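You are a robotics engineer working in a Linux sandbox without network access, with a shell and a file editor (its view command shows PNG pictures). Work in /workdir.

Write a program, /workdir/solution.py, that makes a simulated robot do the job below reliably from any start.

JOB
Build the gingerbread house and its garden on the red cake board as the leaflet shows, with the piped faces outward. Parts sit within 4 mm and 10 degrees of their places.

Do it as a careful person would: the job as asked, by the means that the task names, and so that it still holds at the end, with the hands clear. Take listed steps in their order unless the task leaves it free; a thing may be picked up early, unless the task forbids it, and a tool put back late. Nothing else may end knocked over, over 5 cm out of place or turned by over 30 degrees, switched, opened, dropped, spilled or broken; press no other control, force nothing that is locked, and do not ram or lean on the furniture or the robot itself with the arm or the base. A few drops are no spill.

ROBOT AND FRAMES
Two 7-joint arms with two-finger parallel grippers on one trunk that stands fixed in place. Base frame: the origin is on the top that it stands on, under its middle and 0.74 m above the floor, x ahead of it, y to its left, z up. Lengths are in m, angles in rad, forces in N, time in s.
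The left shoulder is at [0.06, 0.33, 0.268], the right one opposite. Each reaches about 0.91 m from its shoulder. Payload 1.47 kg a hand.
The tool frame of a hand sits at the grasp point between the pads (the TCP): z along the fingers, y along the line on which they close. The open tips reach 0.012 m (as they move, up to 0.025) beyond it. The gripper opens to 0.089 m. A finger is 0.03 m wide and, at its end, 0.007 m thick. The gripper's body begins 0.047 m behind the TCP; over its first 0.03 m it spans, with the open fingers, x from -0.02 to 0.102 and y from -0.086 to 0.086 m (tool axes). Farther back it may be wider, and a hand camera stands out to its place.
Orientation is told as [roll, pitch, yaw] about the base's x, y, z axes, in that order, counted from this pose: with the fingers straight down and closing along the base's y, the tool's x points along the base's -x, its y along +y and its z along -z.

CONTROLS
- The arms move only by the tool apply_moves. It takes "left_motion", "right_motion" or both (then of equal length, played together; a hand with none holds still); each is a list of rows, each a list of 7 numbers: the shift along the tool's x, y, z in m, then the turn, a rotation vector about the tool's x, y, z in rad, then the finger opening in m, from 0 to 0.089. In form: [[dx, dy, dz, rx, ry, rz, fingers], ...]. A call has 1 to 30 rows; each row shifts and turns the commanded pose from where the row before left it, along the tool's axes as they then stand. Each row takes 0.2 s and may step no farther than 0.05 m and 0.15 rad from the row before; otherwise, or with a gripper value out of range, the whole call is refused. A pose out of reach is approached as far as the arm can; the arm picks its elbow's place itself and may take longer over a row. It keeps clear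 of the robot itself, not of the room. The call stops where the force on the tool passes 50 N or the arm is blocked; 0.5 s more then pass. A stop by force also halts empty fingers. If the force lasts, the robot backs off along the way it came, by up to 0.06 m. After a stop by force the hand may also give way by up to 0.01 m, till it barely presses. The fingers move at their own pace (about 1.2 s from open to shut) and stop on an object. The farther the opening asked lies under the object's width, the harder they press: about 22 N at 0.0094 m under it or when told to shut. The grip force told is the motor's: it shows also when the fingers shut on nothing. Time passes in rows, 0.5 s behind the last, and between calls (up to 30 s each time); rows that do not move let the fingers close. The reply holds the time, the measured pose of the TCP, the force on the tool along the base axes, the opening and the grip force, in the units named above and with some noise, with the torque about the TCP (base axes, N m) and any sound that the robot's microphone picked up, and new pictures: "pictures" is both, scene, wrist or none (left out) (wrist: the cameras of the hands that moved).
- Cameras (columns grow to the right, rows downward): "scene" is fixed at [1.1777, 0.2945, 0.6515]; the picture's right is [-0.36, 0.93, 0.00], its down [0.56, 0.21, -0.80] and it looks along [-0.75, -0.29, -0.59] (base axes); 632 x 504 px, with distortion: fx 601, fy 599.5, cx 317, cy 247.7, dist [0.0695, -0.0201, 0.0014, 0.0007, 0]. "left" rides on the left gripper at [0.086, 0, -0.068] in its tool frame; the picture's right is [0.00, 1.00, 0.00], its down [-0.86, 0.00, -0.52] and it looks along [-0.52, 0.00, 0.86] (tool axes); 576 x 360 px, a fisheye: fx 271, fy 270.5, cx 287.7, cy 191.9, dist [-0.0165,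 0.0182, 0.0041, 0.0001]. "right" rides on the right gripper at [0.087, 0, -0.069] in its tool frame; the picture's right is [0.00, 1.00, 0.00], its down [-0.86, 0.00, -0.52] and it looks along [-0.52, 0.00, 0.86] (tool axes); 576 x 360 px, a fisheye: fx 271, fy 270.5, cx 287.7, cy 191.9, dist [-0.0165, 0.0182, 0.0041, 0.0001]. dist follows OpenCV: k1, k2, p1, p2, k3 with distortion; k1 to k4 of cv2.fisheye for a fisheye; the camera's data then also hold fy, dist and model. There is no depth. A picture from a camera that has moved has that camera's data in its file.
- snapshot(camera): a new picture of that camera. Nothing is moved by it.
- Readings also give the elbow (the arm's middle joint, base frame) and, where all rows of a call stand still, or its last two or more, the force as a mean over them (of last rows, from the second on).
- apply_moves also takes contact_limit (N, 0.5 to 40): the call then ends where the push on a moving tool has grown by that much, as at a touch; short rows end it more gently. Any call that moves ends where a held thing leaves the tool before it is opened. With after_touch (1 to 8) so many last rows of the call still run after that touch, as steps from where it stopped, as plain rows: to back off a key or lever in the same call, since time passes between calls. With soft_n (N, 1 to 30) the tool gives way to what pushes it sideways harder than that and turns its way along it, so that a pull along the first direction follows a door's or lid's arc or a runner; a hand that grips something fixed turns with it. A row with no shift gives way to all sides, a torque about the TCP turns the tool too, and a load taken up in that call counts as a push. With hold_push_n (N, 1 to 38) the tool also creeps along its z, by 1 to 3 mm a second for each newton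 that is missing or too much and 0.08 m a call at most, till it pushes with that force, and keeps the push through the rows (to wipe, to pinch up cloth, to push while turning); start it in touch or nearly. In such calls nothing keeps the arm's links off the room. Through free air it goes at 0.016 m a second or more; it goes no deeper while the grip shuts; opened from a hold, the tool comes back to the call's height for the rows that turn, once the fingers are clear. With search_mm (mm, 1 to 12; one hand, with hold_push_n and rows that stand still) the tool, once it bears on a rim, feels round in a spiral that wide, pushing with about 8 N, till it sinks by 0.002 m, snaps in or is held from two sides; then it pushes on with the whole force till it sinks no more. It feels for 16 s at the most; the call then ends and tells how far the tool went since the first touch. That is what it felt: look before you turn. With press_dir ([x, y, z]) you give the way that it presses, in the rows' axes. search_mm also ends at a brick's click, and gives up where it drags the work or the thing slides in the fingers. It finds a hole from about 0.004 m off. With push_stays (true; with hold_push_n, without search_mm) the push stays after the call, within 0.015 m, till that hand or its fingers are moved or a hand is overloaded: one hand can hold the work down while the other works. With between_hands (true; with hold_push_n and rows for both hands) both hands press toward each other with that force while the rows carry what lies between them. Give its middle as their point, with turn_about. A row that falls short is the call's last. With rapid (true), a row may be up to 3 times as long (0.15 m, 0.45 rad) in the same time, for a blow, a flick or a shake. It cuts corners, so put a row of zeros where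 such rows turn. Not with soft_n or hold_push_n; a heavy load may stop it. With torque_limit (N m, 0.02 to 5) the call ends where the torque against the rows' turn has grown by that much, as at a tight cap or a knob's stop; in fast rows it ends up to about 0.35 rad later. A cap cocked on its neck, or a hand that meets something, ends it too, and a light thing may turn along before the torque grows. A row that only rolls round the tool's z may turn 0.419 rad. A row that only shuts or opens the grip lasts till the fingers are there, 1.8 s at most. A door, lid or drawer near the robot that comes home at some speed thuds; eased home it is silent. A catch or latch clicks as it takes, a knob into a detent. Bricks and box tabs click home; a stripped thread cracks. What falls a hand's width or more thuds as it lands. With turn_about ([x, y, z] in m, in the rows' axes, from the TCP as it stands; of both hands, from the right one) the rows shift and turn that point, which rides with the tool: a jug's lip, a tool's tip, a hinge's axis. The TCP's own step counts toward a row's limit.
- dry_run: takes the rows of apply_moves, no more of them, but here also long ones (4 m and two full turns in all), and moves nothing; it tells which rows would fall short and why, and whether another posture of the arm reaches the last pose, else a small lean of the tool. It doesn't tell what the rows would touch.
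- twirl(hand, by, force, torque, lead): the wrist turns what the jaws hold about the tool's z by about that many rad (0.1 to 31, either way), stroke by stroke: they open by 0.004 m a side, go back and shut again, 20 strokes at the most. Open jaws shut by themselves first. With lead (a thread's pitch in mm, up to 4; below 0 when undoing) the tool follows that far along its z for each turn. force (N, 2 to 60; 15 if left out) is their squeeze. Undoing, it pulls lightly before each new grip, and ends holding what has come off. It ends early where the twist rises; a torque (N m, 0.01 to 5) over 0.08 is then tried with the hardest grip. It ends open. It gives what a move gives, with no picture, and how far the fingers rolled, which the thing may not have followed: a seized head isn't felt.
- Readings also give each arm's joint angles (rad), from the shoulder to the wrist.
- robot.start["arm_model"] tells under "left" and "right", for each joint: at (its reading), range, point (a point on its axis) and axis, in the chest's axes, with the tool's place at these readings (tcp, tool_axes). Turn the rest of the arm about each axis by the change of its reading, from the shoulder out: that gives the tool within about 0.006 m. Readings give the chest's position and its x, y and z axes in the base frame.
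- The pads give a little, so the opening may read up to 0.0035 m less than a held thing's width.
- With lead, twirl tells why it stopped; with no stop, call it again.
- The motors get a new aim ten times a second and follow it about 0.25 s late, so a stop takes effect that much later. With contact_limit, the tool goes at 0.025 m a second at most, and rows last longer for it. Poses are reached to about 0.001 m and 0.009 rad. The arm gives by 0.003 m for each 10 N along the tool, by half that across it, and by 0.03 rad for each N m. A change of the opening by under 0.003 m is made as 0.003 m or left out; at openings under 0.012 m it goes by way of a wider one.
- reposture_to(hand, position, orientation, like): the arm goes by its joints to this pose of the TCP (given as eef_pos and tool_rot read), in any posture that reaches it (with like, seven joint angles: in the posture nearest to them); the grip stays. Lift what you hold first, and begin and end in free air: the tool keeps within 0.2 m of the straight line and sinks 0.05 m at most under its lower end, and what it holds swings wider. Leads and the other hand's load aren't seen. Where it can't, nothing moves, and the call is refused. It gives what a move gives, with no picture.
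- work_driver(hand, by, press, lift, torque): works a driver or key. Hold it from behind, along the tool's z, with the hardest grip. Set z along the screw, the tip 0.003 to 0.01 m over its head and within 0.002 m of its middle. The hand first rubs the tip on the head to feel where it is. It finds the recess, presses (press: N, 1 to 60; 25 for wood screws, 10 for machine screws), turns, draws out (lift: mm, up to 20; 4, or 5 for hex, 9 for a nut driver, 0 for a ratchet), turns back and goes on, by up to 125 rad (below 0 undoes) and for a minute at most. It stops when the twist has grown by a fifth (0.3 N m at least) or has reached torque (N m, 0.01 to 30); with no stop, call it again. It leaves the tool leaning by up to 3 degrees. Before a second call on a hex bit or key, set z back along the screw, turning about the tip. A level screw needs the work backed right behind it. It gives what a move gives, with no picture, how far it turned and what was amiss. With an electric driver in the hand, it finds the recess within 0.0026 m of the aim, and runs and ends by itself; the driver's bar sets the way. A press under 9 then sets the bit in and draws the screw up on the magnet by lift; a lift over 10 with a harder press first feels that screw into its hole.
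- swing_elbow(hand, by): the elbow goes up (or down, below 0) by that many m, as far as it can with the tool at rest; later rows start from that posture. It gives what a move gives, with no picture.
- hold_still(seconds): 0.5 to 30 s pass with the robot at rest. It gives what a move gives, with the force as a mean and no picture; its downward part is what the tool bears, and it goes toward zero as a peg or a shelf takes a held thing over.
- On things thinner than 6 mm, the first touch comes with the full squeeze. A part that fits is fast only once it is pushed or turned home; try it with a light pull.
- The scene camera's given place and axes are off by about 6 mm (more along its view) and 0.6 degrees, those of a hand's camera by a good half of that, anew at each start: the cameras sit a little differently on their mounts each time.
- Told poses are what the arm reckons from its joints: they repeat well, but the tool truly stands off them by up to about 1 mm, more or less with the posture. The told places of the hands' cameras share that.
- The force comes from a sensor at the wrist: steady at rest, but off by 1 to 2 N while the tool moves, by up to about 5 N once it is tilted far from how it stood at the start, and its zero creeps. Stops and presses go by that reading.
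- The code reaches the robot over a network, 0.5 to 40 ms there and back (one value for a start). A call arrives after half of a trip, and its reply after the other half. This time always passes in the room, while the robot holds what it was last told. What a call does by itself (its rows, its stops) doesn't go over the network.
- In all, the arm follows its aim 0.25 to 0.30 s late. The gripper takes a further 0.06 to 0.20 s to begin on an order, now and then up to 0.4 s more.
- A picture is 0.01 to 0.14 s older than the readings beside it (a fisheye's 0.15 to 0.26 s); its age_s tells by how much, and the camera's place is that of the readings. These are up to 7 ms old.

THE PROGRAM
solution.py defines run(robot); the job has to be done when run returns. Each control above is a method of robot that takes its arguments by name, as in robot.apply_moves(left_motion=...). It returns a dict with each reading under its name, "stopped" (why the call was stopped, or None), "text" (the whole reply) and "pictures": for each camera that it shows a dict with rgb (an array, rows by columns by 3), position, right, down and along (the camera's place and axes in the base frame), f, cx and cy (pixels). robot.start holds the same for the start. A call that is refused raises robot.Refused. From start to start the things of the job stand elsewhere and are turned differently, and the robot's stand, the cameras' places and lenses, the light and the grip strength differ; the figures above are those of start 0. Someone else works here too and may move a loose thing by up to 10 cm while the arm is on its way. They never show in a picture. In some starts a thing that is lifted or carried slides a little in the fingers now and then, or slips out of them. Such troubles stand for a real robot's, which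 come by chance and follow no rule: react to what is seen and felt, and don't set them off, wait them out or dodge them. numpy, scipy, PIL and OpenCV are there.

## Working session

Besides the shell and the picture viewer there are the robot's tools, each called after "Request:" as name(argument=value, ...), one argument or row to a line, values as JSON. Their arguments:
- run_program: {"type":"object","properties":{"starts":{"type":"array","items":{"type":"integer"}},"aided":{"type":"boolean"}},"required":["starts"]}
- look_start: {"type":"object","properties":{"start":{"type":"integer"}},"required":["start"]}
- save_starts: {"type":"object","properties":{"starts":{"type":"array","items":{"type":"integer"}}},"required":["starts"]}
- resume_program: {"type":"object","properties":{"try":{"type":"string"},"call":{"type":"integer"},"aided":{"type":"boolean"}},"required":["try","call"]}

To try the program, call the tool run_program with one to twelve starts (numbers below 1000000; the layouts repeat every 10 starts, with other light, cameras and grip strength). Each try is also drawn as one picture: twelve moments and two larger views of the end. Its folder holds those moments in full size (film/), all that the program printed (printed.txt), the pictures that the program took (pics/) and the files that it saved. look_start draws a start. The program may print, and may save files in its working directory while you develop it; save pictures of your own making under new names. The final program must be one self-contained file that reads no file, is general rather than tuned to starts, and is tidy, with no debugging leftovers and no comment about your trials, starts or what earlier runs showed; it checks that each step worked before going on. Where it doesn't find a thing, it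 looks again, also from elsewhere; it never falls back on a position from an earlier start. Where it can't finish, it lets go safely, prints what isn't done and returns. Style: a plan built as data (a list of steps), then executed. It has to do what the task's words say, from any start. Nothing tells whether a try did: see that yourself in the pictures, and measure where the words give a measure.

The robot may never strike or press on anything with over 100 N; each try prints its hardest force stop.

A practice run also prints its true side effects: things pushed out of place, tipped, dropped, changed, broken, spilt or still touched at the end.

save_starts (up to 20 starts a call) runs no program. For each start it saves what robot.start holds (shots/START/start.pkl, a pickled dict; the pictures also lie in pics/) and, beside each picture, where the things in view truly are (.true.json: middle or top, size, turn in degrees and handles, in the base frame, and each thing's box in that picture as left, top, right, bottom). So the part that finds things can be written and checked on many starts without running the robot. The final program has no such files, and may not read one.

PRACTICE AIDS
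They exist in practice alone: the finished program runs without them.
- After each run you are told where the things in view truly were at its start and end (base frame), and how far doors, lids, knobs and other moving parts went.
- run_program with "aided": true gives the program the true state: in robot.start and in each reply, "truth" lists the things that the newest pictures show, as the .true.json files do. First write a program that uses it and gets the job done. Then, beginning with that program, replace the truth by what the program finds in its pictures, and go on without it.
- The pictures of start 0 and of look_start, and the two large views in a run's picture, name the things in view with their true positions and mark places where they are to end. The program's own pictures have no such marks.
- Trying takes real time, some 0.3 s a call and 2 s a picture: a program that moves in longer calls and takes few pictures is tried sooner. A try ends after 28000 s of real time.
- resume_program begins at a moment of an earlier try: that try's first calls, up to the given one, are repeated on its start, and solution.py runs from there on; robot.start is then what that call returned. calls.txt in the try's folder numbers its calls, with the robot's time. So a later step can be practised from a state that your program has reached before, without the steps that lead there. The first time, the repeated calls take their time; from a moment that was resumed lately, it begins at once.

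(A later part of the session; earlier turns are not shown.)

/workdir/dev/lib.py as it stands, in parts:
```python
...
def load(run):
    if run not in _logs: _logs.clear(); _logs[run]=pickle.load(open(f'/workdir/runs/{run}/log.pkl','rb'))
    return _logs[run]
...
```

```bash
cd /workdir/dev; cat lib.py | head -60; cat > pin.py <<'E'
import pickle,glob,sys,numpy as np
for d in sorted(glob.glob('../runs/02[2-9]_*'))+sorted(glob.glob('../runs/03*_*')):
    try: start,log=pickle.load(open(d+'/log.pkl','rb'))
    except Exception as e: continue
    out=[];cur=[];prev={}
    t0=0
    for c,a,r in log:
        if isinstance(r,str) or c!='apply_moves': continue
        for h in ('left','right'):
            m=a.get(h+'_motion')
            if m and not a.get('pictures'):
                o=m[-1][6]*1000
                if len(m)==1 and 5.9<o<8.3:
                    if abs(prev.get(h,0)-o)>1e-6: cur.append('%.1f:%.1f/%.1f'%(o,r[h+'_width']*1000,r[h+'_grip_force']))
                    elif cur: cur[-1]+=',%.1f'%r[h+'_grip_force']
                elif len(m)>1 and cur:
                    out.append(h[0]+' '+' '.join(cur)); cur=[]
                prev[h]=o
    print(d[8:])
    for o in out: print('   ',o)
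    del log
E
python3 pin.py
```

```text
import glob,pickle,json,time,sys,os
os.environ['OMP_NUM_THREADS']='1';os.environ['OPENBLAS_NUM_THREADS']='1'
for f in sorted(glob.glob('/workdir/src/[a-y]_*.py')): exec(compile(open(f).read(),f,'exec'))
np.set_printoptions(precision=2,suppress=True,linewidth=170)
def six(M): return np.r_[M[:3,3]/MM,rotvec(M)/DEG].round(2)
def draw(view,found,sc=2,crop=None):
    im=cv2.resize(np.clip(view.raw,0,255).astype(np.uint8)[...,::-1],None,fx=sc,fy=sc,interpolation=cv2.INTER_CUBIC)
    for m in found:
        if m.view is not view: continue
        px=view.project(m.points); ms=m.misses()
        for p,q,s,e in zip(px,m.found,m.strength,ms):
            a=tuple(((p+.5)*sc-.5).round().astype(int).tolist());b=tuple(((q+.5)*sc-.5).round().astype(int).tolist())
            c=(0,255,0) if s>.2 and abs(e)<1.3 else (255,0,255) if s>.2 else (255,120,0)
            cv2.circle(im,a,1,c,-1)
            if s>.2: cv2.line(im,a,b,c)
    if crop is not None: im=im[crop[1]*sc:crop[3]*sc,crop[0]*sc:crop[2]*sc]
    return im[::-1,::-1].copy() if view.fisheye else im
def sheet(ims,cols,out='/workdir/v/a.png'):
    H=max(i.shape[0] for i in ims);W=max(i.shape[1] for i in ims)
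    rows=-(-len(ims)//cols);M=np.zeros((rows*H,cols*W,3),np.uint8)
    for k,i in enumerate(ims): M[k//cols*H:k//cols*H+i.shape[0],k%cols*W:k%cols*W+i.shape[1]]=i
    cv2.imwrite(out,M)
def truth_board(th):
    nom=np.array([[0,0],[-235,105],[235,105],[-235,40],[235,40],[-205,-25],[205,-25],[-340,40],[-305,-25],[-295,-90],[-200,-90],[305,-25],[295,-90],[200,-90],[0,-165],[-190,-155]])/1000
    tr=np.array([t['centre'][:2] for t in th]); a=(nom-nom.mean(0))@[1,1j]; b=(tr-tr.mean(0))@[1,1j]
    R=turn('z',np.angle((b*a.conj()).sum())/DEG)
    return pose(R[:3,:3],[*(tr.mean(0)-R[:2,:2]@nom.mean(0)),0])
class Replay:
    class Refused(Exception): pass
    def __init__(s,start,reply): s.start=start; s.reply=reply
    def apply_moves(s,**k): return s.reply
_logs={}
def load(run):
    if run not in _logs: _logs.clear(); _logs[run]=pickle.load(open(f'/workdir/runs/{run}/log.pkl','rb'))
    return _logs[run]
def restore(run,n):
    """A builder in the state of photograph call n."""
    start,log=load(run); c,a,r=log[n-1]; st=a['state']
    b=Builder(Replay({**start,**r},r))
    b.board.pose=b.guides.pose=st['board']; b.tray.pose=b.racks.pose=st['tray']
    for x in b.room: x.pose=st['tray']
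    for p,q in zip(b.parts,st['poses']): p.pose=q
    for cam,m in zip([x.camera for x in b.arms]+[b.scene_camera],st['mounts']): cam.mount=m
    for arm,k in zip(b.arms,st['loads']):
        if k is not None: arm.load=b.parts[k]; arm.hold=inv(arm.tool)@arm.load.pose
    b.placed={s:b.parts[st['placed'][s.name]] for s in PLAN if s.name in st['placed']}
    return b
def around(view,found,point,half=80,N=400):
    c=view.project(point); h=half*MM*view.focal[0]/norm(point-view.pose[:3,3]); s=N/2/h*(-1 if view.fisheye else 1)
    A=np.array([[s,0,N/2-s*c[0]],[0,s,N/2-s*c[1]]])
    im=cv2.warpAffine(np.clip(view.raw,0,255).astype(np.uint8)[...,::-1].copy(),A,(N,N),flags=cv2.INTER_CUBIC)
    for m in found:
        if m.view is not view: continue
        for p,q,st,e in zip(view.project(m.points),m.found,m.strength,m.misses()):
            a,b=(tuple((A@[*x,1]).round().astype(int).tolist()) for x in (p,q))
            col=(0,255,0) if st>.2 and abs(e)<1.3 else (255,0,255) if st>.2 else (255,120,0)
            cv2.circle(im,a,1,col,-1)
            if st>.2: cv2.line(im,a,b,col)
    return im
022_start34
    l 8.2:8.4/0.1,0.1 7.2:7.2/1.7,1.1 6.7:7.2/1.9,2.4
    l 8.2:8.9/0.0,0.0 7.2:7.6/0.2,0.1 6.7:7.2/0.0,0.1 6.6:7.2/1.9,1.7
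    l 8.2:7.6/0.1,0.0 7.2:7.6/0.0,0.1 6.7:7.2/0.1,0.0 6.6:7.2/1.7,0.9 6.6:7.2/2.6,2.2
    l 8.2:7.2/0.5,0.0 7.2:7.2/1.5,1.4 6.7:7.2/2.4,2.3
022_start36
    l 8.2:8.1/0.1,0.0 7.2:7.5/0.1,0.0 6.7:7.5/0.0,0.0 6.6:7.5/0.0,0.4 6.6:7.2/1.0,1.2 6.5:7.2/0.5,1.0 6.4:7.2/2.7,2.5
    l 8.2:9.3/0.0,0.1 7.2:7.2/2.1,2.3 6.7:7.2/2.7,2.8
    l 8.2:8.4/0.0,0.1 7.2:7.2/0.1,0.0 6.7:7.2/1.3,1.7
    l 8.2:7.5/0.1,0.1 7.2:7.2/0.0,0.1 6.7:7.2/0.5,1.1 6.6:7.2/2.8,2.5
022_start37
    l 8.2:7.3/0.1,0.1 7.2:7.3/0.3,0.0 6.7:6.6/2.1,3.1
    l 8.2:7.7/0.0,0.0 7.2:7.3/0.1,0.0 6.7:7.3/1.0,0.4 6.6:7.3/2.4,2.6
    l 8.2:8.0/0.1,0.1 7.2:7.3/1.6,1.7 6.7:7.3/2.0,2.7
    l 8.2:8.0/0.0,0.1 7.2:7.7/0.0,0.1 6.7:7.7/0.0,0.1 6.6:7.3/0.1,0.2 6.6:7.3/1.6,1.5 6.5:7.3/2.7,2.9
022_start40
    l 8.2:8.4/0.1,0.0 7.2:7.7/0.6,0.7 6.7:7.7/0.6,1.1 6.6:7.1/0.9,1.3 6.6:7.1/1.2,1.6
    l 8.2:8.1/0.0,0.0 7.2:8.1/0.2,0.0 6.7:7.1/2.9,2.6 6.6:7.1/2.6,1.9
    l 8.2:8.1/0.0,0.0 7.2:7.7/0.1,0.0 6.7:7.7/0.0,0.1 6.6:7.1/0.0,0.1 6.6:7.1/0.9,0.9 6.5:7.1/2.0,2.7
    l 8.2:9.3/0.0,0.2 7.2:7.1/1.8,2.0 6.7:7.1/2.6,2.2
022_start44
    l 8.2:8.7/0.0,0.0 7.2:7.5/0.0,0.2 6.7:7.2/0.6,0.8 6.6:7.2/0.8,0.6 6.6:7.2/0.9,0.9 6.5:7.2/1.9,1.9
    l 8.2:7.5/0.1,0.6 7.2:7.5/0.8,0.1 6.7:7.5/0.7,0.1 6.6:7.5/0.9,1.3 6.6:7.2/1.4,0.5 6.5:7.2/16.1,15.8
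    l 8.2:8.4/0.0,0.1 7.2:7.2/0.5,0.4 6.7:7.2/2.1,2.0
    l 8.2:8.7/0.1,0.0 7.2:7.5/0.0,0.1 6.7:7.5/0.1,0.0 6.6:7.2/0.1,0.2 6.6:7.2/2.0,1.5 6.5:7.2/1.8,1.9
022_start47
    l 8.2:8.0/0.2,0.1 7.2:8.0/0.0,0.1 6.7:7.2/2.0,1.2 6.6:7.2/2.2,2.6
    l 8.2:8.7/0.1,0.1 7.2:7.6/0.0,0.0 6.7:7.2/0.0,0.1 6.6:7.2/1.9,1.8
    l 8.2:7.2/0.0,0.1 7.2:7.2/1.1,0.8 6.7:7.2/2.2,1.9
    l 8.2:8.4/0.1,0.0 7.2:7.2/0.1,0.1 6.7:7.2/1.8,1.2 6.6:7.2/1.7,2.2
023_start37
    l 8.2:8.8/0.0,0.0 7.2:8.0/0.1,0.0 6.7:7.3/1.4,2.5
    l 8.2:7.7/0.1,0.0 7.2:7.3/0.0,0.0 6.7:7.3/0.4,0.8 6.6:7.3/2.5,3.0
    l 8.2:8.0/0.0,0.1 7.2:7.3/1.4,0.8 6.7:7.3/2.0,2.9
    l 8.2:7.7/0.1,0.1 7.2:7.7/0.0,0.0 6.7:7.7/0.1,0.1 6.6:7.3/0.1,0.1 6.6:6.6/2.0,2.2
023_start41
    l 8.2:7.6/0.1,0.1 7.2:7.2/0.1,0.2 6.7:7.2/1.3,0.9 6.6:7.2/1.9,2.0 6.6:7.2/2.4,2.1
    l 8.2:7.6/0.5,0.7 7.2:7.6/0.3,0.2 6.7:7.6/0.4,0.0 6.6:7.2/0.5,0.9 6.6:7.2/1.7,1.1 6.5:7.2/1.5,1.3 6.4:7.2/1.2,1.4 6.4:7.2/1.6,1.9
    l 8.2:7.2/0.0,0.0 7.2:7.2/0.5,0.4 6.7:7.2/1.7,1.6
    l 8.2:8.7/0.1,0.0 7.2:7.6/0.0,0.0 6.7:7.2/0.5,0.4 6.6:7.2/1.6,0.8 6.6:7.2/1.9,2.3
023_start42
    l 8.2:8.2/0.0,0.1 7.2:8.2/0.0,0.1 6.7:7.1/2.6,2.1 6.6:7.1/2.5,2.4
    l 8.2:8.2/0.0,0.1 7.2:7.5/0.0,0.0 6.7:7.1/3.8,3.6
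    l 8.2:8.8/0.1,0.0 7.2:7.1/0.1,0.1 6.7:7.1/0.6,0.0 6.6:7.1/2.4,2.5
    l 8.2:7.5/0.2,0.0 7.2:7.1/0.1,0.0 6.7:7.1/0.5,0.6 6.6:7.1/2.4,2.3
023_start45
    l 8.2:8.4/0.0,0.1 7.2:7.3/0.1,0.0 6.7:7.3/1.3,0.7 6.6:6.6/3.1,2.6
    l 8.2:7.7/0.1,0.0 7.2:7.7/0.0,0.0 6.7:7.3/0.5,0.0 6.6:7.3/2.5,2.2
    l 8.2:8.0/0.1,0.1 7.2:7.3/2.2,1.8 6.7:7.3/2.7,2.8
    l 8.2:9.1/0.0,0.1 7.2:7.3/1.7,1.7 6.7:7.3/3.3,2.7
023_start48
    l 8.2:8.6/0.2,0.1 7.2:7.0/0.5,0.6 6.7:7.0/2.4,2.0
023_start49
    l 8.2:7.2/0.0,0.0 7.2:7.2/1.5,1.6 6.7:7.2/2.8,2.7
    l 8.2:7.6/0.1,0.0 7.2:7.2/0.0,0.0 6.7:7.2/0.7,0.6 6.6:6.8/2.3,2.5
    l 8.2:8.3/0.0,0.1 7.2:7.2/0.5,0.6 6.7:7.2/2.6,2.6
    l 8.2:7.9/0.0,0.0 7.2:7.6/0.0,0.2 6.7:7.6/0.0,0.0 6.6:7.2/0.0,0.0 6.6:7.2/1.4,1.5 6.5:7.2/2.2,2.5
024_start48
    l 8.2:8.2/0.2,0.0 7.2:8.2/0.1,0.0 6.7:7.0/3.0,3.1
    l 8.2:9.4/0.0,0.1 7.2:7.0/2.1,1.6 6.7:6.6/2.6,2.0
    l 8.2:7.0/0.1,0.0 7.2:7.0/0.9,1.5 6.7:6.6/2.8,3.5
    l 8.2:7.4/0.1,0.0 7.2:7.0/0.7,0.3 6.7:7.0/1.0,1.5 6.6:7.0/2.6,2.1
024_start50
    l 8.2:7.5/0.1,0.1 7.2:7.5/0.1,0.2 6.7:7.3/16.2,16.4 6.6:7.3/0.1,0.0 6.6:7.3/1.4,0.4 6.5:7.3/2.4,2.1
    l 8.2:7.3/0.1,0.2 7.2:7.3/1.1,0.9 6.7:7.3/1.7,2.2
    l 8.2:7.5/0.0,0.1 7.2:7.5/0.1,0.2 6.7:7.3/0.8,0.8 6.6:7.3/1.5,2.0
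    l 8.2:9.1/0.0,0.0 7.2:7.3/1.7,1.2 6.7:7.3/1.7,2.4
024_start51
    l 8.2:7.6/0.2,0.1 7.2:7.1/0.7,0.3 6.7:7.1/1.5,1.5 6.6:7.1/1.9,1.9
    l 8.2:9.2/0.1,0.0 7.2:7.1/2.3,2.1 6.7:7.1/3.3,2.8
    l 8.2:8.0/0.0,0.0 7.2:8.0/0.1,0.1 6.7:7.1/3.0,2.5
    l 8.2:7.1/0.1,0.1 7.2:7.1/0.5,1.0 6.7:6.7/2.5,1.9
024_start53
    l 8.2:7.6/0.0,0.0 7.2:7.2/0.0,0.0 6.7:7.2/1.0,0.7 6.6:7.2/2.3,2.3
    l 8.2:8.0/0.0,0.1 7.2:7.6/0.0,0.1 6.7:7.6/0.1,0.1 6.6:7.2/0.3,0.5 6.6:7.2/0.7,1.4 6.5:7.2/1.3,2.1
    l 8.2:9.2/0.2,0.1 7.2:8.0/0.0,0.0 6.7:7.2/1.6,1.2 6.6:6.8/2.7,2.4
    l 8.2:8.4/0.2,0.2 7.2:7.2/0.0,0.2 6.7:7.2/1.4,1.1 6.6:7.2/2.4,2.3
    l 8.2:8.0/0.0,0.0 7.2:7.2/1.0,1.6 6.7:7.2/2.6,2.5
024_start54
    l 8.2:8.1/0.0,0.0 7.2:8.1/0.1,0.1 6.7:7.3/3.3,3.4
    l 8.2:7.6/0.1,0.1 7.2:7.6/0.1,0.1 6.7:7.3/0.3,0.2 6.6:7.3/1.9,2.6
    l 8.2:8.9/0.0,0.0 7.2:7.6/0.0,0.0 6.7:7.3/0.1,0.1 6.6:7.3/0.7,0.5 6.6:7.3/2.1,2.7
    l 8.2:8.1/0.1,0.0 7.2:8.1/0.0,0.0 6.7:7.3/1.8,1.8
024_start56
    l 8.2:8.7/0.0,0.1 7.2:8.1/0.0,0.1 6.7:7.2/2.5,2.8
    l 8.2:8.4/0.1,0.1 7.2:7.5/0.8,0.3 6.7:7.5/0.7,1.4 6.6:7.2/0.9,1.2 6.6:7.2/1.3,1.8
    l 8.2:8.7/0.0,0.0 7.2:7.5/0.1,0.1 6.7:7.2/0.1,0.1 6.6:7.2/0.8,0.6 6.6:7.2/2.5,2.9
    l 8.2:8.7/0.1,0.0 7.2:8.1/0.1,0.1 6.7:7.2/3.3,3.6
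024_start57
    l 8.2:7.5/0.0,0.0 7.2:7.5/0.1,0.0 6.7:7.1/0.5,0.2 6.6:7.1/1.8,0.6 6.6:7.1/2.1,1.7
    l 8.2:7.5/0.1,0.1 7.2:7.1/0.1,0.0 6.7:7.1/0.5,0.3 6.6:7.1/1.9,2.3
    l 8.2:8.8/0.0,0.0 7.2:7.5/0.1,0.1 6.7:7.1/0.0,0.0 6.6:7.1/1.1,0.3 6.6:7.1/2.2,1.7
    l 8.2:7.5/0.0,0.0 7.2:7.5/0.0,0.0 6.7:7.1/0.1,0.0 6.6:7.1/0.7,0.3 6.6:7.1/1.5,1.9
024_start59
    l 8.2:7.9/0.2,0.1 7.2:7.9/0.1,0.1 6.7:7.3/2.4,3.0
    l 8.2:9.2/0.1,0.0 7.2:7.3/1.1,2.0 6.7:7.3/1.2,1.9 6.6:7.3/1.8,2.1
    l 8.2:7.3/0.0,0.1 7.2:7.3/0.2,0.5 6.7:7.3/1.7,2.4
    l 8.2:7.6/0.0,0.1 7.2:7.6/0.1,0.0 6.7:7.6/0.1,0.1 6.6:7.3/0.5,0.3 6.6:7.3/1.6,1.2 6.5:7.3/1.9,1.8
```

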